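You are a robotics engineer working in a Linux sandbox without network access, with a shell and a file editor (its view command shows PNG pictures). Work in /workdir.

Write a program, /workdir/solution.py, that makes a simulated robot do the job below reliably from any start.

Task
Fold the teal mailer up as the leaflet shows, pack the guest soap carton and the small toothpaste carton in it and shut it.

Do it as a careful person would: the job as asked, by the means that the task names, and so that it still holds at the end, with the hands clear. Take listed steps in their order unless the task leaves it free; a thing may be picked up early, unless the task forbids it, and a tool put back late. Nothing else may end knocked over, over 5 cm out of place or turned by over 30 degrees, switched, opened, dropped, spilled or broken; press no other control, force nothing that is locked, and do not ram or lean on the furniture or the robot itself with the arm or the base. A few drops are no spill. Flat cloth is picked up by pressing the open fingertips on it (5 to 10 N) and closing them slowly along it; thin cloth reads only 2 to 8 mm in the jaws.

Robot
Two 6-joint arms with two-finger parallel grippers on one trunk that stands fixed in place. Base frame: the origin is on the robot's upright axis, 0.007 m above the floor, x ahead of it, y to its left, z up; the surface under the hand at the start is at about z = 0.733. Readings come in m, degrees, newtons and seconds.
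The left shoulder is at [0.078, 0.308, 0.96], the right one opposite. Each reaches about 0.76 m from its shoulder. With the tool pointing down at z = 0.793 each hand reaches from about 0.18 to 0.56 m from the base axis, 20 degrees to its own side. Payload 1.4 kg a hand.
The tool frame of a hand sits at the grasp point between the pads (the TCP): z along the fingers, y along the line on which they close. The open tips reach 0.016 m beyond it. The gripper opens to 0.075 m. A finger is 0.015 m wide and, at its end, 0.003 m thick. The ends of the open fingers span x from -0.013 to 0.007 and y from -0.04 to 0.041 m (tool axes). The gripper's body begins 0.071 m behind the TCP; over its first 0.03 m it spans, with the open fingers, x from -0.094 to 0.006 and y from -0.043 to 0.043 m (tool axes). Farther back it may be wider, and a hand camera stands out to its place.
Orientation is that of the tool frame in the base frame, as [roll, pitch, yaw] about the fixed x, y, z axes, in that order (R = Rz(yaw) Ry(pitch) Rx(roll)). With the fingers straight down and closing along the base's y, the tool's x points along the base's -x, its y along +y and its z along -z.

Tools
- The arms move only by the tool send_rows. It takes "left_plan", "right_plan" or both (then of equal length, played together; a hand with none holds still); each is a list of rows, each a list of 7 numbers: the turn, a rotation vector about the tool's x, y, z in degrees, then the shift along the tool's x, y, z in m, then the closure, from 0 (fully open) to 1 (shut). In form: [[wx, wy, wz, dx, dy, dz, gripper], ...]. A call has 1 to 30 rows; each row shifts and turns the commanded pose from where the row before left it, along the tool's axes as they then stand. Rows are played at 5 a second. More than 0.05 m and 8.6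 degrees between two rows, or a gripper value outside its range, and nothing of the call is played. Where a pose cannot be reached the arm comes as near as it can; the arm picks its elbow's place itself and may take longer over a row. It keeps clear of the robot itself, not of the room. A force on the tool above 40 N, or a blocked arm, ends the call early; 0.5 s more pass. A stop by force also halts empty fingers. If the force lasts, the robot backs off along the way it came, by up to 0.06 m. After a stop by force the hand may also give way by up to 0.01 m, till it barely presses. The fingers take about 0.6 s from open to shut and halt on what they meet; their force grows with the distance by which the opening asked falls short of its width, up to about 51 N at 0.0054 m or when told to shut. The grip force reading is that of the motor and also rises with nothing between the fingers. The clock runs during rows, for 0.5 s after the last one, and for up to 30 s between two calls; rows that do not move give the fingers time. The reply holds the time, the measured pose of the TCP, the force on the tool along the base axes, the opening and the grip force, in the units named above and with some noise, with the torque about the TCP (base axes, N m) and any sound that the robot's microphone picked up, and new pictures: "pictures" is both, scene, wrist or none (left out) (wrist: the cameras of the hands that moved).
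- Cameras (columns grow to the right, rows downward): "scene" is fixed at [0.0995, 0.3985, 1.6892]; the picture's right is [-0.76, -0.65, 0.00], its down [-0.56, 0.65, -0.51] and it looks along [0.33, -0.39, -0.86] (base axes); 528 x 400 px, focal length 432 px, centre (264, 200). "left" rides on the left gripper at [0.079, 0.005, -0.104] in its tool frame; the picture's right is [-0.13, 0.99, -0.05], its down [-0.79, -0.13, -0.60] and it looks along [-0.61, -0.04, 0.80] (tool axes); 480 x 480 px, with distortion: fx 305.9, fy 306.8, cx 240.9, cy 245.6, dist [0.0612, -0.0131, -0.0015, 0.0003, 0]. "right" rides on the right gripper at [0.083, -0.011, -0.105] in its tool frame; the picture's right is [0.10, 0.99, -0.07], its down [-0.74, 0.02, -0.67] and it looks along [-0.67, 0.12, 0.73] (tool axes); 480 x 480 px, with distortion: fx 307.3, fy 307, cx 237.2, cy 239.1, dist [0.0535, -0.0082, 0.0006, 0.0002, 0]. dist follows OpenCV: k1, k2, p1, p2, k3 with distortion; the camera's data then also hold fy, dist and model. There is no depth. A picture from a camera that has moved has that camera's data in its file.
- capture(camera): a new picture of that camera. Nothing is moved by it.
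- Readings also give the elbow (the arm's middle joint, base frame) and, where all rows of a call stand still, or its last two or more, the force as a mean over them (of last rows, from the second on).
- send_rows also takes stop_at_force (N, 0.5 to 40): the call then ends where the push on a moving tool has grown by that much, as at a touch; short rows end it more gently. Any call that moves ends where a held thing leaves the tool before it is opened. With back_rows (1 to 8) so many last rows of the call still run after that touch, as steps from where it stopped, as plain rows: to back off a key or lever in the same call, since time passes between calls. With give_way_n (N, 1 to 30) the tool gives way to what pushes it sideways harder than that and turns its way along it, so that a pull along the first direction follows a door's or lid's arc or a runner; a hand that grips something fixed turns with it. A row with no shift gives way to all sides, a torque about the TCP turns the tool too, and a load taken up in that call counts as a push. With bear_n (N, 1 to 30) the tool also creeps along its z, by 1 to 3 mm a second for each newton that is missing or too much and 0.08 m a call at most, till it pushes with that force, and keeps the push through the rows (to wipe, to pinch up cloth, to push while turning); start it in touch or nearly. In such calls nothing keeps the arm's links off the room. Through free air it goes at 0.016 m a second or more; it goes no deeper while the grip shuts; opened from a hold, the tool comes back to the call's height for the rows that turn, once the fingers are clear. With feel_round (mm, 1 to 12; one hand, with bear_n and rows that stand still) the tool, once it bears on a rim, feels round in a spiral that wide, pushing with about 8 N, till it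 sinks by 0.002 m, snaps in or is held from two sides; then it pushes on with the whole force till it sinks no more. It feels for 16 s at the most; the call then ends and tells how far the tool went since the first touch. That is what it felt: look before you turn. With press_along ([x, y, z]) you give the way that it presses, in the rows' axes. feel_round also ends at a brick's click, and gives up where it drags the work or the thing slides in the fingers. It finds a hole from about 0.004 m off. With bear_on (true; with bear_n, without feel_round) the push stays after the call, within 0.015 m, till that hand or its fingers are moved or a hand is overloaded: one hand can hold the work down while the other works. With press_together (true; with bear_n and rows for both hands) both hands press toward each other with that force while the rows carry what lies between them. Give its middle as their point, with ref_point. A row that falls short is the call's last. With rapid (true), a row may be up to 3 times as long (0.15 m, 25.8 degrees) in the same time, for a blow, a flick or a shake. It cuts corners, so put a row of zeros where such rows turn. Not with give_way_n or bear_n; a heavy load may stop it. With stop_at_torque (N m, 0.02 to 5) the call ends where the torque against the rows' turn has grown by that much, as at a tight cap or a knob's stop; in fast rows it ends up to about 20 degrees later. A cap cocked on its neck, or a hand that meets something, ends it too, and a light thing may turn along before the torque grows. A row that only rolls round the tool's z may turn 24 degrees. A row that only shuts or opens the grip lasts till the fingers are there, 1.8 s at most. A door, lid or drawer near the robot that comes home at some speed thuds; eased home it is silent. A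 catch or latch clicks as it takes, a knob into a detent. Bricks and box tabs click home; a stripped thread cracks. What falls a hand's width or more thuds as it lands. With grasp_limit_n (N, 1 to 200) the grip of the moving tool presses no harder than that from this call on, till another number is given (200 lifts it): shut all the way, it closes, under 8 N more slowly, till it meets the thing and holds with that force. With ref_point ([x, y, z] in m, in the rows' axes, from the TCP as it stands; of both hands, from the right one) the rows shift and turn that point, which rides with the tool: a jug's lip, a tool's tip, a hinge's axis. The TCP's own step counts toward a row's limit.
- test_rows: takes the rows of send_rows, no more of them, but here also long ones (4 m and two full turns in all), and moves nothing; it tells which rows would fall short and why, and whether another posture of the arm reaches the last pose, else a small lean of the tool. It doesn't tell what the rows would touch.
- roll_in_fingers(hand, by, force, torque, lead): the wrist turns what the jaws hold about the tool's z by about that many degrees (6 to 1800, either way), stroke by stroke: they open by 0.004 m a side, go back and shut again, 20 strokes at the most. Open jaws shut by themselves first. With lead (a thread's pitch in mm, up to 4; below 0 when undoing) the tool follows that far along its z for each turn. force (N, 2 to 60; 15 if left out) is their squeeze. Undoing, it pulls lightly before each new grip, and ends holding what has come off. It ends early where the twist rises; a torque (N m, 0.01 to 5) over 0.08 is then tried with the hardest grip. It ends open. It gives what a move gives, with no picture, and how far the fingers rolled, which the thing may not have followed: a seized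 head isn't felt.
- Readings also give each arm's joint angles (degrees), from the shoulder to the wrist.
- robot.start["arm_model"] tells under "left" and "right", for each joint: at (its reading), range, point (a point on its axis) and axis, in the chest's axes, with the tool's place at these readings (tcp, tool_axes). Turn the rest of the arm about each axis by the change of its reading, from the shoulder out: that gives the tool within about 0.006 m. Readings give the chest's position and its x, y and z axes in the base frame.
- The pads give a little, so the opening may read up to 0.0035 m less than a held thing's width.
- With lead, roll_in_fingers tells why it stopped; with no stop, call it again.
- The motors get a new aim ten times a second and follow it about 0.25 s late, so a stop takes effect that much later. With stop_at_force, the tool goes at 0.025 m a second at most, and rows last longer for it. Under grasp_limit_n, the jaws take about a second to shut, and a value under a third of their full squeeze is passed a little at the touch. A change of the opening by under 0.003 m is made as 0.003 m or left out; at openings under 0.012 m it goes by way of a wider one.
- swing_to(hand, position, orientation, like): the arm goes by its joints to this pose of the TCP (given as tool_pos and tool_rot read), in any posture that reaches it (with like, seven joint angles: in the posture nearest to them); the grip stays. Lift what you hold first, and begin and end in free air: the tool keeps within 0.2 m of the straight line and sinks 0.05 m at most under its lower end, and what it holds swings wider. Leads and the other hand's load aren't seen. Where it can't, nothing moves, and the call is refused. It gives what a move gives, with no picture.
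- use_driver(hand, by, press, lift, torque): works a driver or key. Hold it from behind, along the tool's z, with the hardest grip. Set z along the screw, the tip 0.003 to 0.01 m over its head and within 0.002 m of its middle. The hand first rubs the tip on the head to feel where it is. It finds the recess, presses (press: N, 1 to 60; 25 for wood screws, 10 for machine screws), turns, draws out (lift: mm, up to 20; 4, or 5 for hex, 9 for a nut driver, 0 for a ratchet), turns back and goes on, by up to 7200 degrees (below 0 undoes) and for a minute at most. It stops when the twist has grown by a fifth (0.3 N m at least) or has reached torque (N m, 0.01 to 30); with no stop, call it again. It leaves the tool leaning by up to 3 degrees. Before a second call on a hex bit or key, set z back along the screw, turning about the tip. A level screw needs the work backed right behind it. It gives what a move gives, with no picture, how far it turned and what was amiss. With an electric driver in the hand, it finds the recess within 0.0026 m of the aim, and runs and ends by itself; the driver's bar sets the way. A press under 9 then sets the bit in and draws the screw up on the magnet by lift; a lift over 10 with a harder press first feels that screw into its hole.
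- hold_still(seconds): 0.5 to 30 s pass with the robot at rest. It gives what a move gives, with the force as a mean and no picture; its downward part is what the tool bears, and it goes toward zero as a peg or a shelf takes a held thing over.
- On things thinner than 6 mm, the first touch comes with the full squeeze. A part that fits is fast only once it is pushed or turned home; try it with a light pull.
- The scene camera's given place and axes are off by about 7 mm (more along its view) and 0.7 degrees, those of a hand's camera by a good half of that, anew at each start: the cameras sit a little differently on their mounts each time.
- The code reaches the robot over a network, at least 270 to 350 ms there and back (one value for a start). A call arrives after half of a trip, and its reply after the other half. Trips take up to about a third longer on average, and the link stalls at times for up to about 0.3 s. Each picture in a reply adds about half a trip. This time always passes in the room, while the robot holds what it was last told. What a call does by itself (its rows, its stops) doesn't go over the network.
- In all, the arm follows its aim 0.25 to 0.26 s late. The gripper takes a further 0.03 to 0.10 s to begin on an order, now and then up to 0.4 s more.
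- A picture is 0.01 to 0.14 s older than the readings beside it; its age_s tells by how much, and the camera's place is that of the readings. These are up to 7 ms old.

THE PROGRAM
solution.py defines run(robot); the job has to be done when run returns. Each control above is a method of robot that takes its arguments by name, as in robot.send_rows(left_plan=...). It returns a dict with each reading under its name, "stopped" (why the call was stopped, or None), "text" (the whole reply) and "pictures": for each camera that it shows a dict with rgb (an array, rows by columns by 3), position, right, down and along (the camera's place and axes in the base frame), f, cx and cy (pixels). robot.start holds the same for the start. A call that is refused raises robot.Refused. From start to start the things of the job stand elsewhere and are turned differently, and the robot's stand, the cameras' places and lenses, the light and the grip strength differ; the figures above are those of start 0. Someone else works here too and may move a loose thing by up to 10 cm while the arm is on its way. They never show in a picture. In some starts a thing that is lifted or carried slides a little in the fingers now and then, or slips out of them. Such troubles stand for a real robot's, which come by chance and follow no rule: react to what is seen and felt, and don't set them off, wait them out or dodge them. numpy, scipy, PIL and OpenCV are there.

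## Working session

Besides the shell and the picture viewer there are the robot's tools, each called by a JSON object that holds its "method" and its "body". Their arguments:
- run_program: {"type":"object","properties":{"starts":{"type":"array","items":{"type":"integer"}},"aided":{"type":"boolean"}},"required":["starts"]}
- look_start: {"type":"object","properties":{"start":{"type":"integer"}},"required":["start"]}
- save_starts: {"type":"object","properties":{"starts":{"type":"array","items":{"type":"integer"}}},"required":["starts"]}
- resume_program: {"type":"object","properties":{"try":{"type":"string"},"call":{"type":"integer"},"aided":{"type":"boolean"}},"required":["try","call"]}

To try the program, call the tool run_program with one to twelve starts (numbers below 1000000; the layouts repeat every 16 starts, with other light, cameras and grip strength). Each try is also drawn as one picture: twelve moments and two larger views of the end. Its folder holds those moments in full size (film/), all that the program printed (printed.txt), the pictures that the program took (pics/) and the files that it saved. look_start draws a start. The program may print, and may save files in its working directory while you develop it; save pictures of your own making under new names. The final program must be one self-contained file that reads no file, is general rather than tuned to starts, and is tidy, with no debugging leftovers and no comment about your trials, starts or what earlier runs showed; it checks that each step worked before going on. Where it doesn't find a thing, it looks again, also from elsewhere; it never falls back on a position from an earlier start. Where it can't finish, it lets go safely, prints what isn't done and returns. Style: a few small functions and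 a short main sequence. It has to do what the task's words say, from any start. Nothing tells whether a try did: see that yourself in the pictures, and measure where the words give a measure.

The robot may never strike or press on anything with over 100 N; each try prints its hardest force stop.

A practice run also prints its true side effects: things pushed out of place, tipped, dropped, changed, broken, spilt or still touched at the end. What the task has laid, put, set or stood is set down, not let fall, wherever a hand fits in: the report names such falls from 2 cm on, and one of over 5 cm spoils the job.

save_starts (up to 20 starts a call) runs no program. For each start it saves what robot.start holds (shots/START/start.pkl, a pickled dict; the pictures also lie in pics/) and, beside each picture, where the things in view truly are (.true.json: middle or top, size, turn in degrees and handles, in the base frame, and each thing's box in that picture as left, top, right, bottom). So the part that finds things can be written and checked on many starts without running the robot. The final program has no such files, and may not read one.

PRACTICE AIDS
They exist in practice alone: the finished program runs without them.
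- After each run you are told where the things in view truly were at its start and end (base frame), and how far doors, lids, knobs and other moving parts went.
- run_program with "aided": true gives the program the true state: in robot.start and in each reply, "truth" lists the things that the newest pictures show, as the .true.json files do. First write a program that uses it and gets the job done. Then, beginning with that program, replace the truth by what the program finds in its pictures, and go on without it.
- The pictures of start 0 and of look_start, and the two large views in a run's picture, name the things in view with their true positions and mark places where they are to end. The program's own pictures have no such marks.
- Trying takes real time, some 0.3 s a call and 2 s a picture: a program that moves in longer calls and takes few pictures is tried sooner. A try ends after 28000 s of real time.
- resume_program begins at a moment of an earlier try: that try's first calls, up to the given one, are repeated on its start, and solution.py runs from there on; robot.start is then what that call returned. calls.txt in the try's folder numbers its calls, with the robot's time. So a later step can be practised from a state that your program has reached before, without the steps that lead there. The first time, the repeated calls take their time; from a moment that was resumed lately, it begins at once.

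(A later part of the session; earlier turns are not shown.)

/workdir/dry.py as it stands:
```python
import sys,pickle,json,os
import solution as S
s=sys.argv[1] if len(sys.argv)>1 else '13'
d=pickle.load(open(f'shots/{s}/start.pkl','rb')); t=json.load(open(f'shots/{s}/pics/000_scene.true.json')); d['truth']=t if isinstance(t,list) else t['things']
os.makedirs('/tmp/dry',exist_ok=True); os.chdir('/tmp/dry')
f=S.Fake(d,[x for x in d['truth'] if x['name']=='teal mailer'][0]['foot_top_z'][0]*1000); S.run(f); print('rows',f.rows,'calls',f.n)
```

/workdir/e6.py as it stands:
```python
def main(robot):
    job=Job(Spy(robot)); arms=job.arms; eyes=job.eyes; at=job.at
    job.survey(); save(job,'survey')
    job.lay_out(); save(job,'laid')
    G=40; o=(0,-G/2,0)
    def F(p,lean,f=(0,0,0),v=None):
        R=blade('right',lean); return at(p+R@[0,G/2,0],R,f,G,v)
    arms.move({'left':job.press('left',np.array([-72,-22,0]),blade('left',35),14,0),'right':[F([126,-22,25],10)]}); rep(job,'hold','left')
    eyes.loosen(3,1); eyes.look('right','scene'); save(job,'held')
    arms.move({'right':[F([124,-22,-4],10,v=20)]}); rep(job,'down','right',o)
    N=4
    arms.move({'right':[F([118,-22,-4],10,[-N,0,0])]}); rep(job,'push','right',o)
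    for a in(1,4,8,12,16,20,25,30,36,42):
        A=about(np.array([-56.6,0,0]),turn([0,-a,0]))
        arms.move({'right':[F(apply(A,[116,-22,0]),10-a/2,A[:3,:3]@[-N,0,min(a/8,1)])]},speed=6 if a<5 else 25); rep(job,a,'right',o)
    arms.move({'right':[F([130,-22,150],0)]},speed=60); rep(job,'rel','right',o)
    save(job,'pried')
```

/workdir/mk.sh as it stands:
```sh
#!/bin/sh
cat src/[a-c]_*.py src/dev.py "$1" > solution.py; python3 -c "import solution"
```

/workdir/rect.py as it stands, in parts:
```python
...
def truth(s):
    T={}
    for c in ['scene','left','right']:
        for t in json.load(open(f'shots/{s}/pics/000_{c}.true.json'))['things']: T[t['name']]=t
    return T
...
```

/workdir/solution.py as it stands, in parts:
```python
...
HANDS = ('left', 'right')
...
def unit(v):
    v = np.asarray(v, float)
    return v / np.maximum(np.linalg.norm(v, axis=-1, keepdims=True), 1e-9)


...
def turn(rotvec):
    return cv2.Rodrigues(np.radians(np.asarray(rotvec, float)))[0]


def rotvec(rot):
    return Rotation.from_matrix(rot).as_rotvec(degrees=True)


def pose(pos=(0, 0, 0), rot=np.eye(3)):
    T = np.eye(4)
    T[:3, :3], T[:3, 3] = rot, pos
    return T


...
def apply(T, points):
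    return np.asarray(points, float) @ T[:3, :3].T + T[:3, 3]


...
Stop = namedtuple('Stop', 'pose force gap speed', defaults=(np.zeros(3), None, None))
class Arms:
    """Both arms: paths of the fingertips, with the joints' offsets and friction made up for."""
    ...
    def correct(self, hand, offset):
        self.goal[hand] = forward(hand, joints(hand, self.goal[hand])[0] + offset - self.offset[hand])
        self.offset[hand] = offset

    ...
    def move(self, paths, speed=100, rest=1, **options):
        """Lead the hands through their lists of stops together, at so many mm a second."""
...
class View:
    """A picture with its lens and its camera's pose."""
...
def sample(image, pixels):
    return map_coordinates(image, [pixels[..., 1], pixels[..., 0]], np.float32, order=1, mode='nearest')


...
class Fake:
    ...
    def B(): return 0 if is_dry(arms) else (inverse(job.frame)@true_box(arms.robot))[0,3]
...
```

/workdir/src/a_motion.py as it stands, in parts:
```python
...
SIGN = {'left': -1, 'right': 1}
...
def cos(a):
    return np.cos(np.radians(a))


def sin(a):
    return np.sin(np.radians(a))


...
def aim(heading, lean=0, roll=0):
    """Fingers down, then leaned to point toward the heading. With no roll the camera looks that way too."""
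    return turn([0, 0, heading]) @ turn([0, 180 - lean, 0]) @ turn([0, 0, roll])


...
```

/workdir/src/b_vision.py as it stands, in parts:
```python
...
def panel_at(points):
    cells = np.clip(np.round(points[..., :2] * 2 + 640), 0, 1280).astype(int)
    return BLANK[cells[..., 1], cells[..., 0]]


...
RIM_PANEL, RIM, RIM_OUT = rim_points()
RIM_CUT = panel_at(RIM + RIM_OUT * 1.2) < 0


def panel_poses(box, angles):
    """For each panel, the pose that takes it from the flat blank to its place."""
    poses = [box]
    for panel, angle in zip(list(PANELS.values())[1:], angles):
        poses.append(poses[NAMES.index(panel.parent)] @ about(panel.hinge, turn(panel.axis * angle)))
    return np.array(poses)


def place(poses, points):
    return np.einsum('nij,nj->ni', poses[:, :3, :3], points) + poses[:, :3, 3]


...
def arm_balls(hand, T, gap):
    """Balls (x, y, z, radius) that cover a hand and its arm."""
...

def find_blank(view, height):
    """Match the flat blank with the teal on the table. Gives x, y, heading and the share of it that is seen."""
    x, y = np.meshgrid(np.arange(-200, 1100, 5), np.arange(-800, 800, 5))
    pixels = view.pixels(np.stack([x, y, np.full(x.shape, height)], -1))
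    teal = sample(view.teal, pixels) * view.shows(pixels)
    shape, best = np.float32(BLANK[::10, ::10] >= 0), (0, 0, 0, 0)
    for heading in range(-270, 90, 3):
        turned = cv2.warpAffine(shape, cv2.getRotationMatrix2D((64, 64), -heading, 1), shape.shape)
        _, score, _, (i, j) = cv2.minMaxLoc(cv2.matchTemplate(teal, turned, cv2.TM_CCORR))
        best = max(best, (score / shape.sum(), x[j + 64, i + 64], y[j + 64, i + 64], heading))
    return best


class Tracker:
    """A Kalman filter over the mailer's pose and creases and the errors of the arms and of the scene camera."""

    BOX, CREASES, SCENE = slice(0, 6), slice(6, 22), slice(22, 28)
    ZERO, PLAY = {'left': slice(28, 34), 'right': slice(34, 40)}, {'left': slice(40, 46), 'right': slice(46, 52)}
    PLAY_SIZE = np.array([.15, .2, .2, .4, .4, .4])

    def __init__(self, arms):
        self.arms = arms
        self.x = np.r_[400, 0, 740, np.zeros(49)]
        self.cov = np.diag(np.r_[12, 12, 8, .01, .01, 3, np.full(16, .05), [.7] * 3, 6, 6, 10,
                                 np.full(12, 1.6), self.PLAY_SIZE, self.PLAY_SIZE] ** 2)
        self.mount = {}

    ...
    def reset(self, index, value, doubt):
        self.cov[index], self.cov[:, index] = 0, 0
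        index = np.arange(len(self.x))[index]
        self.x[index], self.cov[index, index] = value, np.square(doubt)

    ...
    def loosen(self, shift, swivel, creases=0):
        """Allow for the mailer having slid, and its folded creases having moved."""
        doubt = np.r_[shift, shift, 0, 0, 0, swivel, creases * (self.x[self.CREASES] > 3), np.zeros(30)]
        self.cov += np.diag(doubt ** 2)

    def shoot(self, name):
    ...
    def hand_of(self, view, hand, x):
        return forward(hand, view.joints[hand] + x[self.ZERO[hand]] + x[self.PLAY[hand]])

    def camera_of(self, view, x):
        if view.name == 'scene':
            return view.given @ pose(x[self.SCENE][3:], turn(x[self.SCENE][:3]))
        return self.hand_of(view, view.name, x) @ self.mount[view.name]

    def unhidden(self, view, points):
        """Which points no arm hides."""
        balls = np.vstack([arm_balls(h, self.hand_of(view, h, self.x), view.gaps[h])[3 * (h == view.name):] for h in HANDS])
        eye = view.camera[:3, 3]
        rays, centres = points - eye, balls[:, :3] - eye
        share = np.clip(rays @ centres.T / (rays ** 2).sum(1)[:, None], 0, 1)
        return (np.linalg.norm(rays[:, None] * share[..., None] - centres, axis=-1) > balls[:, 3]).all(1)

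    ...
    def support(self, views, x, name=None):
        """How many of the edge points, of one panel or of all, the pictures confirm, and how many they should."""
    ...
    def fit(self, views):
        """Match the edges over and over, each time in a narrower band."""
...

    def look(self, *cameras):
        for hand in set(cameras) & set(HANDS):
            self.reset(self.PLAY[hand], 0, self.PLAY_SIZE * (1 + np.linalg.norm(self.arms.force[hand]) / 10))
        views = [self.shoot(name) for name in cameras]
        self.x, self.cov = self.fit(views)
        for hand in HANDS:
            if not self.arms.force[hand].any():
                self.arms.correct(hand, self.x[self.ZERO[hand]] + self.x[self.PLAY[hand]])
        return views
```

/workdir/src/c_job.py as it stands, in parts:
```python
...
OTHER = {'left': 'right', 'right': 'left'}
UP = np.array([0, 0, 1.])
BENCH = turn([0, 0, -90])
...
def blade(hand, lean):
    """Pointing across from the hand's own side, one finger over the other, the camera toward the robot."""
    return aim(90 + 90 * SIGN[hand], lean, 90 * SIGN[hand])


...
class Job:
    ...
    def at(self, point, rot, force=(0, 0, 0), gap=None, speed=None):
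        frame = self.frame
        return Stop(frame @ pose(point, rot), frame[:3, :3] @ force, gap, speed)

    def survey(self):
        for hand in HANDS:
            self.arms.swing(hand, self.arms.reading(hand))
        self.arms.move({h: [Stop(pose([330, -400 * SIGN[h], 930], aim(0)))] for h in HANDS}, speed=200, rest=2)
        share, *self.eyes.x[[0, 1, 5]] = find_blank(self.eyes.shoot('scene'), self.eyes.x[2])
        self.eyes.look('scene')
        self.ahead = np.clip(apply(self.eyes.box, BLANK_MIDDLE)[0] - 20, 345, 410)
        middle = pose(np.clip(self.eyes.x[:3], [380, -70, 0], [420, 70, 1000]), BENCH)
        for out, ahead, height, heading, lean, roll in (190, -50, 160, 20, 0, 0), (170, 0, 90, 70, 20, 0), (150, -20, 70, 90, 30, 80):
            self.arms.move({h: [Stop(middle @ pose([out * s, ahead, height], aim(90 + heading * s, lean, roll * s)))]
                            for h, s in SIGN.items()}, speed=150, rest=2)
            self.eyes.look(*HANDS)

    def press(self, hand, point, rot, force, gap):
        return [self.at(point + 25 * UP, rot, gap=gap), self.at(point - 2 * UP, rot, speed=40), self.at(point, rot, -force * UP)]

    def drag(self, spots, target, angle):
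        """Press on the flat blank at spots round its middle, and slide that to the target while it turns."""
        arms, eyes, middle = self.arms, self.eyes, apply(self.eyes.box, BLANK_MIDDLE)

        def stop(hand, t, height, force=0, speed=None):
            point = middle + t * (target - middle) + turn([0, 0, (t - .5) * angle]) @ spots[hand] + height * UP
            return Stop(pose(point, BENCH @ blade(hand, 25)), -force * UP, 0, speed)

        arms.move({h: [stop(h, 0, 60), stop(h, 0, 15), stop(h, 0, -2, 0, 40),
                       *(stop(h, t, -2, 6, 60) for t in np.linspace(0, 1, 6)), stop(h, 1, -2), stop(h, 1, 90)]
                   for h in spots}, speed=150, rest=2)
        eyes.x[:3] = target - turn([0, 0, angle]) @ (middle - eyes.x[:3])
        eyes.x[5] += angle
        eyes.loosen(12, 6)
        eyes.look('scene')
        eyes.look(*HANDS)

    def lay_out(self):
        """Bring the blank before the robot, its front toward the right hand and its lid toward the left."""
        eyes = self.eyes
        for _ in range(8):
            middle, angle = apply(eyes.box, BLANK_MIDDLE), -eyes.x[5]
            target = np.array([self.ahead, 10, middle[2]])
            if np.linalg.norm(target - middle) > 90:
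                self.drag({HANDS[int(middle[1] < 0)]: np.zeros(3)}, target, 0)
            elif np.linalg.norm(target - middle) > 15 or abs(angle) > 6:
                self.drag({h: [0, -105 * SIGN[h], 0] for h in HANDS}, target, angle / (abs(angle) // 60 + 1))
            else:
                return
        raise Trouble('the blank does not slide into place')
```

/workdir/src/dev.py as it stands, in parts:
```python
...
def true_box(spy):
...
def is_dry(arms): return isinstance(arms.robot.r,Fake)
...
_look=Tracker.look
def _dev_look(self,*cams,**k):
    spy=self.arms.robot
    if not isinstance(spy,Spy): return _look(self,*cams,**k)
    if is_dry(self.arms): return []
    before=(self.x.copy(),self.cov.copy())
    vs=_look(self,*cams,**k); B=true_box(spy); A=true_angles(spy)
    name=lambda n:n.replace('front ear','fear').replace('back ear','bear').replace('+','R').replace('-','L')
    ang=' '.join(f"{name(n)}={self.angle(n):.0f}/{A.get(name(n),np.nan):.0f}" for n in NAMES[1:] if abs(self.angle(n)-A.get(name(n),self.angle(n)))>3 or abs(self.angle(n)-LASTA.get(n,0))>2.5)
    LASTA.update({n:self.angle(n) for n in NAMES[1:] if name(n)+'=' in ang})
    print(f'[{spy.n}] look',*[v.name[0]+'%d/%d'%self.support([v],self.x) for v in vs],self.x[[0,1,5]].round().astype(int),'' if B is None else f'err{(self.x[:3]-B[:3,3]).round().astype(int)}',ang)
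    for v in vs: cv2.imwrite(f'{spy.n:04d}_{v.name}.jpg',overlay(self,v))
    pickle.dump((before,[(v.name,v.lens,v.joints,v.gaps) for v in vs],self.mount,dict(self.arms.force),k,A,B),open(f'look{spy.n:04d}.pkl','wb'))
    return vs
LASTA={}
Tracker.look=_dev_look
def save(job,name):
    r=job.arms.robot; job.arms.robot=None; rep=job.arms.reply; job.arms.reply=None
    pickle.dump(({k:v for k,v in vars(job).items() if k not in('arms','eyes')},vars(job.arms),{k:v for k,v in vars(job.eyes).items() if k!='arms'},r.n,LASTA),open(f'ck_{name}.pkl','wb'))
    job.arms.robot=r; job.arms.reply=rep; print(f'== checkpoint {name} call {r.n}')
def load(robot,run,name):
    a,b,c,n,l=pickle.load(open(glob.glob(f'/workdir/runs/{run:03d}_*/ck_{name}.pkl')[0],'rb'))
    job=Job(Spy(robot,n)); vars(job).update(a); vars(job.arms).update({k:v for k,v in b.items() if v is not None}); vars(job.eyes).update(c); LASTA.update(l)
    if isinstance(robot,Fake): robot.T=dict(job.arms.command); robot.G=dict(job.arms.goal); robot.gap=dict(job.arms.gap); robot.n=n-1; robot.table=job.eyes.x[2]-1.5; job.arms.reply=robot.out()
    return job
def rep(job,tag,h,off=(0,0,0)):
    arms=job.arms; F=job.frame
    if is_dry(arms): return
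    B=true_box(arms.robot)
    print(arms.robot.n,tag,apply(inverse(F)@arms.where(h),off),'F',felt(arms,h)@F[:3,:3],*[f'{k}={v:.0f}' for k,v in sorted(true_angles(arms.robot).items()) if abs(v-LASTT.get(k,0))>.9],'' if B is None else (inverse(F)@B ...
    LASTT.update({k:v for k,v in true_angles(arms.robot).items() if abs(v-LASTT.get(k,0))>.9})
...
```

{"method": "resume_program", "body": {"try": "027_start12", "call": 14, "aided": true}}

```text
start 12: the program ran to its end; ended at 91 s after 27 calls; force stops 0; side effects: the hand isn't clear of gift box; picture: runs/028_start12/film.png
truly, at the start (base frame, m): teal mailer middle [0.437, -0.099, 0.737], turned -102.0 degrees; guest soap carton middle [0.53, 0.239, 0.745], turned 87.0 degrees; teal mailer inside top [0.441, -0.099, 0.738], turned -102.0 degrees; small toothpaste carton middle [0.558, -0.36, 0.745], turned -51.0 degrees; teal mailer right inner wall middle [0.397, -0.289, 0.737], turned to 0.0 degrees (shut 90.0, open 0.0); teal mailer right wall top middle [0.404, -0.255, 0.737], turned to 0.0 degrees (shut 90.0, open 0.0); teal mailer right outer wall middle [0.411, -0.221, 0.737], turned to -0.0 degrees (shut 90.0, open 0.0); teal mailer right front ear middle [0.328, -0.193, 0.737], turned to -0.0 degrees (shut 90.0, open 0.0); teal mailer left inner wall middle [0.477, 0.091, 0.737], turned to 0.0 degrees (shut 90.0, open 0.0)
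truly, at the end (base frame, m): teal mailer middle [0.442, -0.114, 0.737], turned -100.0 degrees; guest soap carton middle [0.53, 0.239, 0.745], turned 87.0 degrees; teal mailer inside top [0.446, -0.115, 0.739], turned -100.0 degrees; small toothpaste carton middle [0.558, -0.36, 0.745], turned -51.0 degrees; teal mailer left outer wall middle [0.463, 0.009, 0.737], turned to 0.0 degrees (shut 90.0, open 0.0); teal mailer front wall middle [0.356, -0.1, 0.737], turned to 0.0 degrees (shut 90.0, open 0.0); teal mailer back wall middle [0.529, -0.129, 0.737], turned to 0.0 degrees (shut 90.0, open 0.0); teal mailer left front ear middle [0.376, 0.014, 0.737], turned to 0.0 degrees (shut 90.0, open 0.0); teal mailer left back ear middle [0.547, -0.015, 0.737], turned to 0.0 degrees (shut 90.0, open 0.0); teal mailer left wall top middle [0.469, 0.044, 0.737], turned to -0.0 degrees (shut 90.0, open 0.0); teal mailer left inner wall middle [0.474, 0.077, 0.737], turned to 0.0 degrees (shut 90.0, open 0.0); teal mailer right outer wall middle [0.421, -0.237, 0.737], turned to 0.0 degrees (shut 90.0, open 0.0); teal mailer right front ear middle [0.338, -0.213, 0.737], turned to 0.1 degrees (shut 90.0, open 0.0); teal mailer right back ear middle [0.508, -0.242, 0.737], turned to 0.0 degrees (shut 90.0, open 0.0); teal mailer lid middle [0.614, -0.143, 0.737], turned to -0.0 degrees (shut 90.0, open 0.0); teal mailer left lid wing middle [0.632, -0.039, 0.737], turned to 0.0 degrees (shut 90.0, open 0.0)
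truly, parts that move: teal mailer right inner wall turns from 90 (shut) to 0 (open) degrees: 0 at the start, 0 to 0 on the way, -0 at the end; teal mailer right wall top turns from 90 (shut) to 0 (open) degrees: 0 at the start, 0 to 0 on the way, -0 at the end; teal mailer right outer wall turns from 90 (shut) to 0 (open) degrees: -0 at the start, -0 to -0 on the way, 0 at the end; teal mailer right front ear turns from 90 (shut) to 0 (open) degrees: -0 at the start, -0 to 0.1 on the way, 0.1 at the end; teal mailer left inner wall turns from 90 (shut) to 0 (open) degrees: 0 at the start, 0 to 0 on the way, 0 at the end; teal mailer right back ear turns from 90 (shut) to 0 (open) degrees: 0 at the start, 0 to 0 on the way, 0 at the end; teal mailer right lid wing turns from 90 (shut) to 0 (open) degrees: 0 at the start, 0 to 0 on the way, 0 at the end; teal mailer front wall turns from 90 (shut) to 0 (open) degrees: 0 at the start, 0 to 0 on the way, 0 at the end
b25 6 60 hand 48 box 34 after 36 [ 2.7 -0.2 -5.2]
b0 6 60 hand 32 box 24 after 32 [-4.1 -0.4 -7.8]
b0 3 60 hand 48 box 26 after 27 [ 1.4 -0.2 -3.3]
b0 6 15 hand 37 box 25 after 33 [-3.8 -0.3 -7.7]
b0 6 200 hand 45 box 27 after 28 [ 1.8 -0.2 -4.5]
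b0 14 60 hand 6 box -0 after 18 [ -6.3  -1.6 -16.5]
b0o 6 60 hand 44 box 28 after 32 [ 1.8 -0.1 -5.2]
f25 6 60 hand 25 box 16 after 26 [ -6.8   0.8 -13.9]
EXC Trouble('the right hand cannot reach [437. -61. 763.] [ 40.  80.  26.  87.  10. -38.]') [('main', 724), ('move', 181), ('_logged', 671), ('row', 155)]
```

```bash
cd /workdir
python3 - <<'EOF'
import re
s=open('src/b_vision.py').read()
a=s.index('def find_blank'); b=s.index('class Tracker')
s=s[:a]+s[b:]
s=s.replace('''        """Which points no arm hides."""
        balls = np.vstack([arm_balls(h, self.hand_of(view, h, self.x), view.gaps[h])[3 * (h == view.name):] for h in HANDS])
        eye = view.camera[:3, 3]
''','''        """Which points no arm hides."""
        balls, eye = self.balls(view), view.camera[:3, 3]
''')
s=s.replace('''    def unhidden(self''','''    def balls(self, view):
        return np.vstack([arm_balls(h, self.hand_of(view, h, self.x), view.gaps[h])[3 * (h == view.name):] for h in HANDS])

    def unhidden(self''')
a=s.index('    def look(self')
s=s[:a]+'''    def search(self, span, swivel):
        """Find the mailer anew: where, near its last place, its panels best cover the scene picture's teal."""
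        view = self.shoot('scene')
        bare = np.float32(~view.teal)
        for *centre, radius in self.balls(view):
            size = view.lens['f'] * radius / np.linalg.norm(centre - view.camera[:3, 3])
            cv2.circle(bare, np.int32(view.pixels(centre)), int(size), 0, -1)
        evidence = cv2.blur(view.teal - bare, (3, 3))
        evidence[[0, -1]], evidence[:, [0, -1]] = 0, 0
        shape = place(panel_poses(np.eye(4), self.x[self.CREASES])[RIM_PANEL], RIM - 5 * RIM_OUT)[::7]
        spots = self.x[:3] + np.mgrid[-span:span:8, -span:span:8, :1].reshape(3, -1).T
        best = (-np.inf,)
        for heading in self.x[5] + np.arange(-swivel, swivel, 4):
            pixels = view.pixels(spots[:, None] + shape @ turn([0, 0, heading]).T)
            scores = cv2.remap(evidence, np.float32(pixels), None, cv2.INTER_NEAREST).mean(1)
            best = max(best, (scores.max(), *spots[scores.argmax(), :2], heading))
        self.reset([0, 1, 5], best[1:], [10, 10, 3])

    def look(self, *cameras):
        """Take pictures and fit the state to them. Tells whether they bear it out; if not, it is left as it was."""
        for hand in set(cameras) & set(HANDS):
            self.reset(self.PLAY[hand], 0, self.PLAY_SIZE * (1 + np.linalg.norm(self.arms.force[hand]) / 10))
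        self.views = [self.shoot(name) for name in cameras]
        x, cov = self.fit(self.views)
        found, due = self.support(self.views, x)
        if found < .55 * due + 5:
            return False
        self.x, self.cov = x, cov
        for hand in HANDS:
            if not self.arms.force[hand].any():
                self.arms.correct(hand, x[self.ZERO[hand]] + x[self.PLAY[hand]])
        return True
'''
s=s.replace("np.r_[400, 0, 740, np.zeros(49)]","np.r_[400, 0, 740, 0, 0, -90, np.zeros(46)]")
open('src/b_vision.py','w').write(s)
s=open('src/dev.py').read()
s=s.replace("if is_dry(self.arms): return []","if is_dry(self.arms): return True")
s=s.replace("vs=_look(self,*cams,**k); B=","ok=_look(self,*cams,**k); vs=self.views; B=")
s=s.replace("print(f'[{spy.n}] look',","print(f'[{spy.n}] look'+('' if ok else ' FAILED'),")
s=s.replace("    return vs\n","    return ok\n")
s=s.replace("Tracker.look=_dev_look","""Tracker.look=_dev_look
_search=Tracker.search
def _dev_search(self,span,swivel):
    if isinstance(self.arms.robot,Spy) and is_dry(self.arms):
        if swivel>100: B=true_box(self.arms.robot); self.x[:3]=B[:3,3]; self.x[5]=rotvec(B[:3,:3])[2]
        return
    _search(self,span,swivel)
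Tracker.search=_dev_search""")
open('src/dev.py','w').write(s)
s=open('src/c_job.py').read()
s=s.replace("""        share, *self.eyes.x[[0, 1, 5]] = find_blank(self.eyes.shoot('scene'), self.eyes.x[2])
""","""        self.eyes.search(360, 180)
""")
s=s.replace('''        def stop(hand, t, height, force=0, speed=None):
            point = middle + t * (target - middle) + turn([0, 0, (t - .5) * angle]) @ spots[hand] + height * UP
            return Stop(pose(point, BENCH @ blade(hand, 25)), -force * UP, 0, speed)

        arms.move({h: [stop(h, 0, 60), stop(h, 0, 15), stop(h, 0, -2, 0, 40),
                       *(stop(h, t, -2, 6, 60) for t in np.linspace(0, 1, 6)), stop(h, 1, -2), stop(h, 1, 90)]
''','''        def stop(hand, t, height, force=0, speed=None):
            point, ahead = (middle + u * (target - middle) + turn([0, 0, (u - .6) * angle]) @ spots[hand] for u in (t, t + .01))
            return Stop(pose(point + height * UP, BENCH @ blade(hand, 20)), force * (unit(ahead - point) / 2 - UP), 0, speed)

        arms.move({h: [stop(h, 0, 60), stop(h, 0, 15), stop(h, 0, -1, 0, 40),
                       *(stop(h, t, -1, 6, 60) for t in np.linspace(0, 1.2, 6)), stop(h, 1.2, -1), stop(h, 1.2, 90)]
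''')
s=s.replace('''        eyes.loosen(12, 6)
        eyes.look('scene')
        eyes.look(*HANDS)
''','''        eyes.search(120, 44)
        eyes.look('scene', *HANDS)
''')
open('src/c_job.py','w').write(s)
EOF
./mk.sh e6.py; cat > t11.py <<'EOF'
from solution import *
from rect import truth
class R:
    def __init__(s,d): s.start=d
    def capture(s,camera): return s.start
for s in range(16):
    d=pickle.load(open(f'shots/{s}/start.pkl','rb')); T=truth(s)['teal mailer']; e=Tracker(Arms(R(d))); t=time.time(); e.search(360,180); t=time.time()-t
    a=e.x[[0,1,5]].copy(); ok=e.look('scene')
    print(s,f'{t:.1f}',a-[*np.array(T['centre'][:2])*1000,T['yaw']],ok,e.x[[0,1,5]]-a,e.support(e.views,e.x))
EOF
python3 t11.py; for s in 12 2 11 1; do python3 dry.py $s | grep -v ==; done
```

```text
0 5.2 [ 4. 17.  2.] True [-1.4 -2.8 -1.3] (np.int64(310), np.int64(317))
1 5.0 [ 1. 13.  2.] True [ 4.  -1.8 -2.2] (np.int64(306), np.int64(323))
2 5.1 [ 2.  9. -1.] True [-3.8 -8.8  1.5] (np.int64(310), np.int64(319))
3 5.5 [14.  8.  1.] True [-0.1 -3.  -0.7] (np.int64(234), np.int64(265))
4 5.3 [-10.   1.   0.] True [ 1.2 -1.1  0.2] (np.int64(257), np.int64(260))
5 5.1 [ 10. -16.  -6.] True [-1.4  6.1  6.2] (np.int64(165), np.int64(184))
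6 5.6 [7. 8. 0.] True [ 2.  -0.1  0.1] (np.int64(237), np.int64(246))
7 5.4 [4. 1. 0.] True [-2.  -3.9  0.6] (np.int64(264), np.int64(274))
8 5.4 [-6.  5.  1.] True [ 3.8 -4.5 -1.3] (np.int64(315), np.int64(327))
9 5.4 [-8.  1. -1.] True [ 5.1 -5.8  0.8] (np.int64(323), np.int64(325))
10 5.3 [-4.  2. -2.] True [-0.7 -1.5  1.7] (np.int64(275), np.int64(287))
11 6.4 [12. 13.  1.] True [-2.6 -1.3 -1.4] (np.int64(225), np.int64(229))
12 5.9 [19. 11.  0.] True [-1.7  4.2 -0.4] (np.int64(306), np.int64(317))
13 5.4 [ 83. -50. 125.] False [0. 0. 0.] (np.int64(28), np.int64(319))
14 5.3 [ 8. 17.  0.] True [  3.  -12.1   0.9] (np.int64(201), np.int64(208))
15 5.3 [  2. -22.   0.] True [-1.7  5.4  0.4] (np.int64(239), np.int64(245))
  !! call 7 {'arms': (-14, 'tip-base', 28)}
  !! call 8 {'arms': (-11, 'fing-base', 0)}
rows 235 calls 25
  !! call 8 {'arms': (-37, 'fing-base', 14)}
  !! call 9 {'arms': (-1, 'tip-tip', 0)}
rows 279 calls 26
  !! call 7 {'arms': (-11, 'tip-base', 29)}
  !! call 8 {'arms': (-21, 'tip-tip', 6)}
rows 245 calls 25
rows 205 calls 23
```

```bash
cd /workdir && python3 - <<'EOF'
from solution import *
ims=[]
for s in range(16):
    d=pickle.load(open(f'shots/{s}/start.pkl','rb')); v=View('scene',d['pictures']['scene'])
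    from rect import truth
    T=truth(s)['teal mailer']; B=pose(np.array(T['centre'])*1000,turn([0,0,T['yaw']]))
    px=v.pixels(apply(B,RIM-25*RIM_OUT)); r=sample(v.tint,px)/sample(v.green,px); print(s,np.percentile(r[r>.15],[10,50,90])*100,np.median(sample(v.green,px)[r>.15]), np.median(v.tint/v.green)*100)
    ims.append(cv2.resize(np.uint8(v.teal*255),(330,250)))
cv2.imwrite('v/a.png',np.vstack([np.hstack(ims[i:i+4]) for i in range(0,16,4)]))
EOF
```

```text
0 [65.7 71.8 76.3] 94.458084 -6.4511223
1 [55.5 62.1 66.3] 106.081154 -8.859748
2 [58.9 69.8 75.1] 108.65367 -4.7596383
3 [63.2 77.7 89.2] 96.49529 -10.352257
4 [67.4 72.2 76.9] 89.027435 -12.753129
5 [43.4 56.6 66.7] 90.79643 -16.215778
6 [57.3 67.1 75. ] 136.56863 -2.0597742
7 [58.5 66.2 73.6] 122.13263 -0.33906135
8 [75.1 80.2 84.6] 93.22336 -1.9878973
9 [62.9 69.8 74.4] 95.95472 -16.7675
10 [68.2 73.4 78.8] 107.51473 1.1689126
11 [49.1 70.4 84.4] 97.1713 -8.496305
12 [58.8 72.8 78.3] 87.79787 -13.033729
13 [53.  58.4 64.3] 120.009796 -11.770047
14 [47.2 62.6 67.1] 90.74542 -9.146508
15 [53.7 60.5 65.4] 127.23327 3.1593676
```

View /workdir/v/a.png

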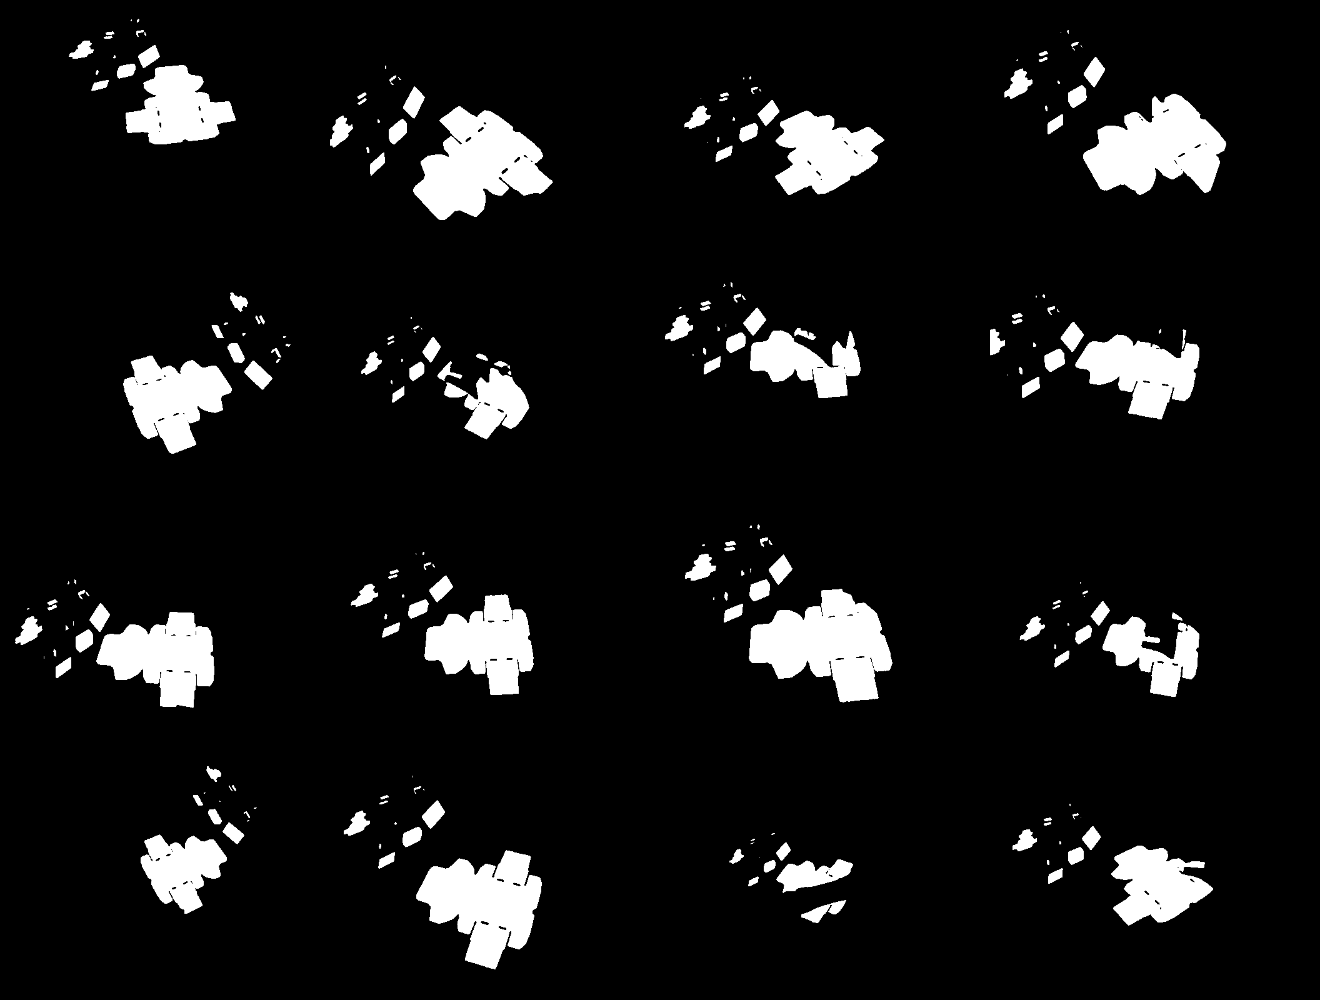

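```bash
cd /workdir && python3 - <<'EOF'
s=open('src/b_vision.py').read()
s=s.replace("RIM - 5 * RIM_OUT)[::7]","RIM - 12 * RIM_OUT)[::8]").replace("-span:span:8, -span:span:8","-span:span:10, -span:span:10").replace("bare, (3, 3))","bare, (9, 9))")
open('src/b_vision.py','w').write(s)
s=open('src/c_job.py').read()
s=s.replace('''        self.arms.move({h: [Stop(pose([330, -400 * SIGN[h], 930], aim(0)))] for h in HANDS}, speed=200, rest=2)
''','''        self.stand_back(*HANDS)
''')
s=s.replace('''    def survey(self):''','''    def stand_back(self, *hands):
        self.arms.move({h: [Stop(pose([330, -400 * SIGN[h], 930], aim(0)))] for h in hands}, speed=200, rest=2)

    def survey(self):''')
s=s.replace('''                self.drag({HANDS[int(middle[1] < 0)]: np.zeros(3)}, target, 0)''','''                nearer = HANDS[int(middle[1] < 0)]
                self.stand_back(OTHER[nearer])
                self.drag({nearer: np.zeros(3)}, target, 0)''')
open('src/c_job.py','w').write(s)
EOF
./mk.sh e6.py; python3 t11.py | cut -c1-50; for s in 12 2 11 1; do python3 dry.py $s | grep -v ==; done
```

```text
0 2.6 [ 6. 21.  2.] True [-2.  -4.8 -1.2] (np.int6
1 2.6 [-3.  9.  2.] True [ 5.8  0.1 -2.3] (np.int6
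2 2.5 [10. 15. -1.] True [ -7.1 -11.9   1.7] (np.i
3 2.4 [10. 12.  1.] True [ 2.1 -5.7 -0.7] (np.int6
4 2.6 [-12.  -3.   0.] True [2.3 0.8 0.3] (np.int6
5 2.6 [16. -6. -2.] True [-1.8  2.9  2.5] (np.int6
6 2.7 [ 5. 16.  0.] True [ 3.6 -4.4  0.1] (np.int6
7 2.6 [-4. -5.  0.] True [ 1.8 -0.2  0.3] (np.int6
8 2.6 [0. 9. 1.] True [ 1.  -6.9 -1.1] (np.int64(3
9 2.6 [-4.  5. -1.] True [ 3.4 -7.9  0.9] (np.int6
10 2.7 [-8.  8. -2.] True [ 1.4 -5.2  1.7] (np.int
11 2.7 [16. 19.  1.] True [-4.1 -4.2 -1.4] (np.int
12 2.7 [23.  9.  0.] True [-3.6  4.9 -0.5] (np.int
13 2.8 [5. 4. 1.] True [ -0.8 -10.   -1.6] (np.int
14 2.7 [12. 15.  0.] True [  1.9 -11.2   1. ] (np.
15 2.9 [  4. -16.   0.] True [-2.7  2.   0.5] (np.
rows 253 calls 26
rows 296 calls 27
rows 262 calls 26
rows 223 calls 25
```

{"method": "run_program", "body": {"starts": [12], "aided": true}}

```text
start 12: the program ran to its end; ended at 24 s after 14 calls; force stops 0; side effects: none; picture: runs/029_start12/film.png
truly, at the start (base frame, m): teal mailer middle [0.437, -0.099, 0.737], turned -102.0 degrees; guest soap carton middle [0.53, 0.239, 0.745], turned 87.0 degrees; teal mailer inside top [0.441, -0.099, 0.738], turned -102.0 degrees; small toothpaste carton middle [0.558, -0.36, 0.745], turned -51.0 degrees; teal mailer right inner wall middle [0.397, -0.289, 0.737], turned to 0.0 degrees (shut 90.0, open 0.0); teal mailer right wall top middle [0.404, -0.255, 0.737], turned to 0.0 degrees (shut 90.0, open 0.0); teal mailer right outer wall middle [0.411, -0.221, 0.737], turned to -0.0 degrees (shut 90.0, open 0.0); teal mailer right front ear middle [0.328, -0.193, 0.737], turned to -0.0 degrees (shut 90.0, open 0.0); teal mailer left inner wall middle [0.477, 0.091, 0.737], turned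 to 0.0 degrees (shut 90.0, open 0.0)
truly, at the end (base frame, m): teal mailer middle [0.437, -0.099, 0.737], turned -102.0 degrees; guest soap carton middle [0.53, 0.239, 0.745], turned 87.0 degrees; teal mailer inside top [0.441, -0.099, 0.738], turned -102.0 degrees; small toothpaste carton middle [0.558, -0.36, 0.745], turned -51.0 degrees; teal mailer right outer wall middle [0.411, -0.221, 0.737], turned to -0.0 degrees (shut 90.0, open 0.0); teal mailer right wall top middle [0.404, -0.255, 0.737], turned to 0.0 degrees (shut 90.0, open 0.0); teal mailer left inner wall middle [0.477, 0.091, 0.737], turned to 0.0 degrees (shut 90.0, open 0.0); teal mailer left front ear middle [0.376, 0.032, 0.737], turned to -0.0 degrees (shut 90.0, open 0.0); teal mailer right inner wall middle [0.397, -0.289, 0.737], turned to 0.0 degrees (shut 90.0, open 0.0); teal mailer left wall top middle [0.47, 0.058, 0.737], turned to 0.0 degrees (shut 90.0, open 0.0); teal mailer right front ear middle [0.328, -0.193, 0.737], turned to -0.0 degrees (shut 90.0, open 0.0); teal mailer left outer wall middle [0.462, 0.024, 0.737], turned to -0.0 degrees (shut 90.0, open 0.0); teal mailer right back ear middle [0.498, -0.229, 0.737], turned to 0.0 degrees (shut 90.0, open 0.0); teal mailer front wall middle [0.351, -0.08, 0.737], turned to 0.0 degrees (shut 90.0, open 0.0); teal mailer back wall middle [0.523, -0.117, 0.737], turned to -0.0 degrees (shut 90.0, open 0.0); teal mailer left back ear middle [0.545, -0.004, 0.737], turned to 0.0 degrees (shut 90.0, open 0.0)
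truly, parts that move: teal mailer right inner wall turns from 90 (shut) to 0 (open) degrees: 0 at the start, 0 to 0 on the way, 0 at the end; teal mailer right wall top turns from 90 (shut) to 0 (open) degrees: 0 at the start, 0 to 0 on the way, 0 at the end; teal mailer right outer wall turns from 90 (shut) to 0 (open) degrees: -0 at the start, -0 to -0 on the way, -0 at the end; teal mailer right front ear turns from 90 (shut) to 0 (open) degrees: -0 at the start, -0 to -0 on the way, -0 at the end; teal mailer left inner wall turns from 90 (shut) to 0 (open) degrees: 0 at the start, 0 to 0 on the way, 0 at the end; teal mailer right back ear turns from 90 (shut) to 0 (open) degrees: 0 at the start, 0 to 0 on the way, 0 at the end; teal mailer right lid wing turns from 90 (shut) to 0 (open) degrees: 0 at the start, 0 to 0 on the way, 0 at the end; teal mailer front wall turns from 90 (shut) to 0 (open) degrees: 0 at the start, 0 to 0 on the way, 0 at the end
[5] look FAILED s38/217 [ 540  -60 -206] err[103  39   3] 
[8] look FAILED l7/189 r9/284 [ 540  -60 -206] err[103  39   3] 
[11] look FAILED l0/201 r7/166 [ 540  -60 -206] err[103  39   3] 
[14] look FAILED l2/260 r9/231 [ 540  -60 -206] err[103  39   3] 
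EXC PicklingError("Can't pickle <class '<run_path>.View'>: import of module '<run_path>' failed") [('main', 742), ('save', 721)]
```

```bash
cd /workdir && python3 - <<'EOF'
s=open('src/b_vision.py').read()
s=s.replace("[RIM_PANEL], RIM - 12 * RIM_OUT)[::8]","[panel_at(FACE)], FACE)")
s=s.replace("RIM_CUT = panel_at(RIM + RIM_OUT * 1.2) < 0\n","RIM_CUT = panel_at(RIM + RIM_OUT * 1.2) < 0\nFACE = np.array([p for p in np.mgrid[-216:217:24, -110:280:24, :1].reshape(3, -1).T if panel_at(p) >= 0])\n")
s=s.replace("np.arange(-swivel, swivel, 4)","np.arange(-swivel, swivel, 5)")
open('src/b_vision.py','w').write(s)
s=open('src/dev.py').read()
s=s.replace("if k!='arms'}","if k not in('arms','views')}")
open('src/dev.py','w').write(s)
EOF
./mk.sh e6.py; cat > relook.py <<'EOF'
from solution import *
def restore(run,n):
    before,vs,mount,force,k,A,B=pickle.load(open(glob.glob(f'runs/{run}*/look{n:04d}.pkl')[0],'rb'))
    e=Tracker(None); e.x,e.cov=before; e.mount=mount; views=[]
    for name,lens,j,g in vs:
        v=View(name,lens); v.given=v.camera; v.joints=j; v.gaps=g; v.camera=e.camera_of(v,e.x); views.append(v)
    e.shoot=lambda name:[v for v in views if v.name==name][0]
    return e,views,A,B
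EOF
python3 -c "
from relook import *
e,v,A,B=restore('029',5); e.x[[0,1,5]]=400,0,-90; e.search(360,180); print(e.x[:6],B[:3,3])"; python3 t11.py | cut -c1-32
```

```text
0 3.4 [ 6. 11.  2.] True [-2.8  
1 3.3 [-3.  9.  3.] True [ 6.   
2 3.4 [0. 5. 2.] True [-2.1 -6.5
3 3.4 [10. 12.  0.] True [ 1.9 -
4 3.4 [-12.  -3.  -2.] True [2.7
5 3.6 [26. -6.  1.] True [-5.3  
6 3.8 [ 5. 16. -1.] True [ 3.4 -
7 3.7 [ 6. -5.  2.] True [-2.2 -
8 3.3 [ 0.  9. -1.] True [ 0.4 -
9 3.5 [-4. -5.  2.] True [ 3.5 -
10 3.5 [-8. -2. -1.] True [1.4 0
11 3.3 [16. 19.  1.] True [-4.1 
12 3.4 [23.  9.  2.] True [-3.8 
13 3.5 [5. 4. 0.] True [ -1.1 -1
14 3.6 [2. 5. 2.] True [ 4.  -8.
15 3.4 [  4. -16.  -1.] True [-3Traceback (most recent call last):
  File "<string>", line 3, in <module>
    e,v,A,B=restore('029',5); e.x[[0,1,5]]=400,0,-90; e.search(360,180); print(e.x[:6],B[:3,3])
                                                      ~~~~~~~~^^^^^^^^^
  File "/workdir/solution.py", line 715, in _dev_search
    if isinstance(self.arms.robot,Spy) and is_dry(self.arms):
                  ^^^^^^^^^^^^^^^
AttributeError: 'NoneType' object has no attribute 'robot'
```

```bash
cd /workdir && sed -i 's/e=Tracker(None)/e=Tracker(type("A",(),{"robot":None,"force":force,"correct":lambda *a:0})())/' relook.py; python3 -c "
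from relook import *
e,v,A,B=restore('029',5); e.x[[0,1,5]]=400,0,-90; e.search(360,180); print(e.x[:6],B[:3,3])"
```

```text
[ 460.  -90.  740.    0.    0. -100.] [436.6 -98.8 737. ]
```

{"method": "run_program", "body": {"starts": [12], "aided": true}}

```text
start 12: the program ran to its end; ended at 113 s after 59 calls; force stops 0; side effects: gift box back is still touched; picture: runs/030_start12/film.png
truly, at the start (base frame, m): teal mailer middle [0.437, -0.099, 0.737], turned -102.0 degrees; guest soap carton middle [0.53, 0.239, 0.745], turned 87.0 degrees; teal mailer inside top [0.441, -0.099, 0.738], turned -102.0 degrees; small toothpaste carton middle [0.558, -0.36, 0.745], turned -51.0 degrees; teal mailer right inner wall middle [0.397, -0.289, 0.737], turned to 0.0 degrees (shut 90.0, open 0.0); teal mailer right wall top middle [0.404, -0.255, 0.737], turned to 0.0 degrees (shut 90.0, open 0.0); teal mailer right outer wall middle [0.411, -0.221, 0.737], turned to -0.0 degrees (shut 90.0, open 0.0); teal mailer right front ear middle [0.328, -0.193, 0.737], turned to -0.0 degrees (shut 90.0, open 0.0); teal mailer left inner wall middle [0.477, 0.091, 0.737], turned to 0.0 degrees (shut 90.0, open 0.0)
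truly, at the end (base frame, m): teal mailer middle [0.419, -0.05, 0.741], turned -7.0 degrees; guest soap carton middle [0.485, 0.289, 0.745], turned 27.0 degrees; teal mailer inside top [0.419, -0.046, 0.742], turned -7.0 degrees; small toothpaste carton middle [0.558, -0.36, 0.745], turned -51.0 degrees; teal mailer back wall middle [0.429, 0.037, 0.737], turned to 3.6 degrees (shut 90.0, open 0.0); teal mailer left back ear middle [0.315, 0.05, 0.737], turned to 0.0 degrees (shut 90.0, open 0.0); teal mailer lid middle [0.44, 0.123, 0.737], turned to 0.3 degrees (shut 90.0, open 0.0); teal mailer left lid wing middle [0.336, 0.136, 0.737], turned to 0.1 degrees (shut 90.0, open 0.0); teal mailer left outer wall middle [0.295, -0.035, 0.741], turned to 0.6 degrees (shut 90.0, open 0.0); teal mailer right back ear middle [0.543, 0.022, 0.737], turned to 0.1 degrees (shut 90.0, open 0.0); teal mailer front wall middle [0.408, -0.137, 0.746], turned to 0.3 degrees (shut 90.0, open 0.0); teal mailer right lid wing middle [0.545, 0.11, 0.737], turned to 0.1 degrees (shut 90.0, open 0.0); teal mailer left wall top middle [0.26, -0.031, 0.741], turned to 0.0 degrees (shut 90.0, open 0.0); teal mailer right outer wall middle [0.543, -0.065, 0.741], turned to 0.6 degrees (shut 90.0, open 0.0); teal mailer tuck flap middle [0.45, 0.205, 0.738], turned to 0.0 degrees (shut 90.0, open 0.0); teal mailer left front ear middle [0.294, -0.122, 0.746], turned to 0.0 degrees (shut 90.0, open 0.0)
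truly, parts that move: teal mailer right inner wall turns from 90 (shut) to 0 (open) degrees: 0 at the start, 0 to 0 on the way, 0 at the end; teal mailer right wall top turns from 90 (shut) to 0 (open) degrees: 0 at the start, 0 to 0 on the way, 0 at the end; teal mailer right outer wall turns from 90 (shut) to 0 (open) degrees: -0 at the start, -0 to 1.2 on the way, 0.6 at the end; teal mailer right front ear turns from 90 (shut) to 0 (open) degrees: -0 at the start, -0 to -0 on the way, 0 at the end; teal mailer left inner wall turns from 90 (shut) to 0 (open) degrees: 0 at the start, 0 to 0 on the way, 0 at the end; teal mailer right back ear turns from 90 (shut) to 0 (open) degrees: 0 at the start, 0 to 0.1 on the way, 0.1 at the end; teal mailer right lid wing turns from 90 (shut) to 0 (open) degrees: 0 at the start, 0 to 0.1 on the way, 0.1 at the end; teal mailer front wall turns from 90 (shut) to 0 (open) degrees: 0 at the start, 0 to 6.1 on the way, 0.3 at the end
[5] look s186/205 [ 459  -88 -102] err[22 11  1] 
[8] look l148/179 r241/260 [ 438  -88 -101] err[ 1 10 -5] 
[11] look l210/233 r174/180 [ 436  -91 -101] err[-1  8 -4] 
[14] look l219/274 r181/203 [ 432  -90 -101] err[-4  8  1] 
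== checkpoint survey call 14
[21] look s190/218 l113/131 r96/107 [ 367   23 -102] err[-7 11  1] 
[27] look s211/214 l158/175 r142/164 [374 -11 -59] err[-7  9  0] 
[33] look s190/196 l128/147 r153/165 [406 -27 -22] err[-6 10  0] 
[38] look s200/208 l102/122 r164/191 [411 -35 -10] err[-6 11  0] 
[43] look s202/210 l88/111 r161/188 [413 -40  -6] err[-6 10  0] 
== checkpoint laid call 43
44 hold [-72.3 -24.5  -1.6] F [ -0.3   0.6 -11.8] [11  7  0]
[46] look r88/104 s164/182 [413 -40  -6] err[-5 10  1] 
== checkpoint held call 46
47 down [125.5 -23.3  -2.5] F [-0.5  0.2 -0.4] [10  6 -1]
48 push [114.5 -22.2  -1.9] F [-4.   0.4 -0.3] [10  6 -1]
49 1 [114.1 -21.6   0.5] F [-3.6  0.1  1.5] [10  6  0]
50 4 [113.7 -21.7   8.5] F [-3.4  0.   2.3] back=3 [9 6 2]
51 8 [112.6 -21.9  22.4] F [-3.9  0.2  0.9] back=7 front=2 outerL=1 outerR=1 [9 6 6]
52 12 [110.8 -22.   32.4] F [-3.7  0.   2.2] back=10 front=4 [8 6 9]
53 16 [108.  -22.2  45.2] F [-3.9  0.   1.7] back=13 front=5 [ 8  6 12]
54 20 [104.  -22.2  56.6] F [-3.9  0.1  1.3] back=17 front=6 [ 7  6 16]
55 25 [100.  -22.9  67.1] F [-4.1  0.   2.6] back=20 [ 5  7 19]
56 30 [ 93.5 -23.1  81.3] F [-4.1  0.1  1.5] back=25 [ 3  6 24]
57 36 [ 57.  -18.   94.9] F [0.1 0.1 0.6] back=4 front=0 [9 6 3]
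58 42 [ 46.9 -19.4 107.8] F [0.  0.1 0.9] [9 6 3]
59 rel [129.  -22.2 148.2] F [0.2 0.1 1. ] [9 6 3]
== checkpoint pried call 59
```

```bash
cd /workdir && cat > e8.py <<'EOF'
def polar(x,y,r,a): return np.array([x+r*cos(a),y,r*sin(a)])
def main(robot):
    job=load(robot,30,'held'); arms=job.arms; eyes=job.eyes; at=job.at
    G=40; o=(0,-G/2,0); Y=-22
    def F(p,lean,f=(0,0,0),v=None):
        R=blade('right',lean); return at(p+R@[0,G/2,0],R,f,G,v)
    N=4
    arms.move({'right':[F([124,Y,-4],10,v=20),F([118,Y,-4],10,[-N,0,0],15)]+[F(polar(-56.6,Y,172,a),10-a/2,polar(0,0,-N,a)+UP*min(a/16,.5),6 if a<5 else 35) for a in(1,4,10,18,26,34,42)]},rest=5); rep(job,'pried','right',o)
    arms.move({'right':[F([125,Y,150],0)]},speed=60); rep(job,'rel','right',o)
    R=lambda p,l=50,v=None,f=0:at(p,blade('right',l),-f*UP,0,v)
    L=lambda p,l=50,v=None,f=0:at(p,blade('left',l),-f*UP,0,v)
    arms.move({'right':[R([150,Y,60]),R([135,Y,1],v=50),R([113,Y,1],v=40)]+[R(polar(-56.6,Y,r,a),v=60) for a,r in((8,164),(20,160),(35,156),(50,152),(60,150))]},rest=8); rep(job,'lift','right')
    arms.robot.capture(camera='scene')
    arms.move({'right':[R(polar(-56.6,Y,160,30)),R([100,Y,22])]}); rep(job,'wait','right')
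    arms.move({'left':[L([-72,Y,0],35),L([-72,Y,45],35),L([-18,Y,50],35)]}); rep(job,'off','left'); save(job,'vee')
    arms.move({'left':job.press('left',np.array([-18,Y,0]),blade('left',35),16,0)},speed=40); rep(job,'floor','left')
    arms.robot.capture(camera='scene'); arms.robot.capture(camera='right')
    def P(a,r,l=50,f=0): return R(polar(56.6,Y,r,a)+polar(0,0,4,a-90),l,50,f)
    for a,r,f in((45,46,0),(70,44,0),(95,42,0),(120,38,0),(145,32,0),(165,26,0),(178,22,10)):
        arms.move({'right':[P(a,r,53,f)]}); rep(job,a,'right')
    arms.robot.capture(camera='scene'); arms.robot.capture(camera='right'); save(job,'front')
    arms.move({'left':[L([-18,Y,0],35),L([-18,Y,60],25),L([-150,0,170],25),L([-310,0,170],30),L([-310,0,40],45)]+[L(polar(-56.6,0,r,180-a),45) for a,r in((15,222),(35,215),(55,190),(75,130),(88,52))]},speed=150); rep(job,'back','left')
    for a in(110,130,140,148):
        arms.move({'left':[L(polar(-56.6,0,50,180-a)+polar(0,0,4,270-a),45,50)]},rest=15 if a>145 else 1); rep(job,a,'left')
    arms.robot.capture(camera='scene'); arms.robot.capture(camera='right')
    arms.move({'left':[L([-60,0,60]),L([-130,0,60])]},speed=60); rep(job,'rel','left')
    arms.move({'right':[P(178,22),P(140,40),P(90,50),R([130,0,60])]},speed=60,rest=5); rep(job,'rel','right')
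    arms.robot.capture(camera='scene'); rep(job,'rel','right'); save(job,'walls')
EOF
./mk.sh e8.py; python3 dry.py 12
```

```text
== checkpoint vee call 54
== checkpoint front call 66
== checkpoint walls call 77
rows 264 calls 77
```

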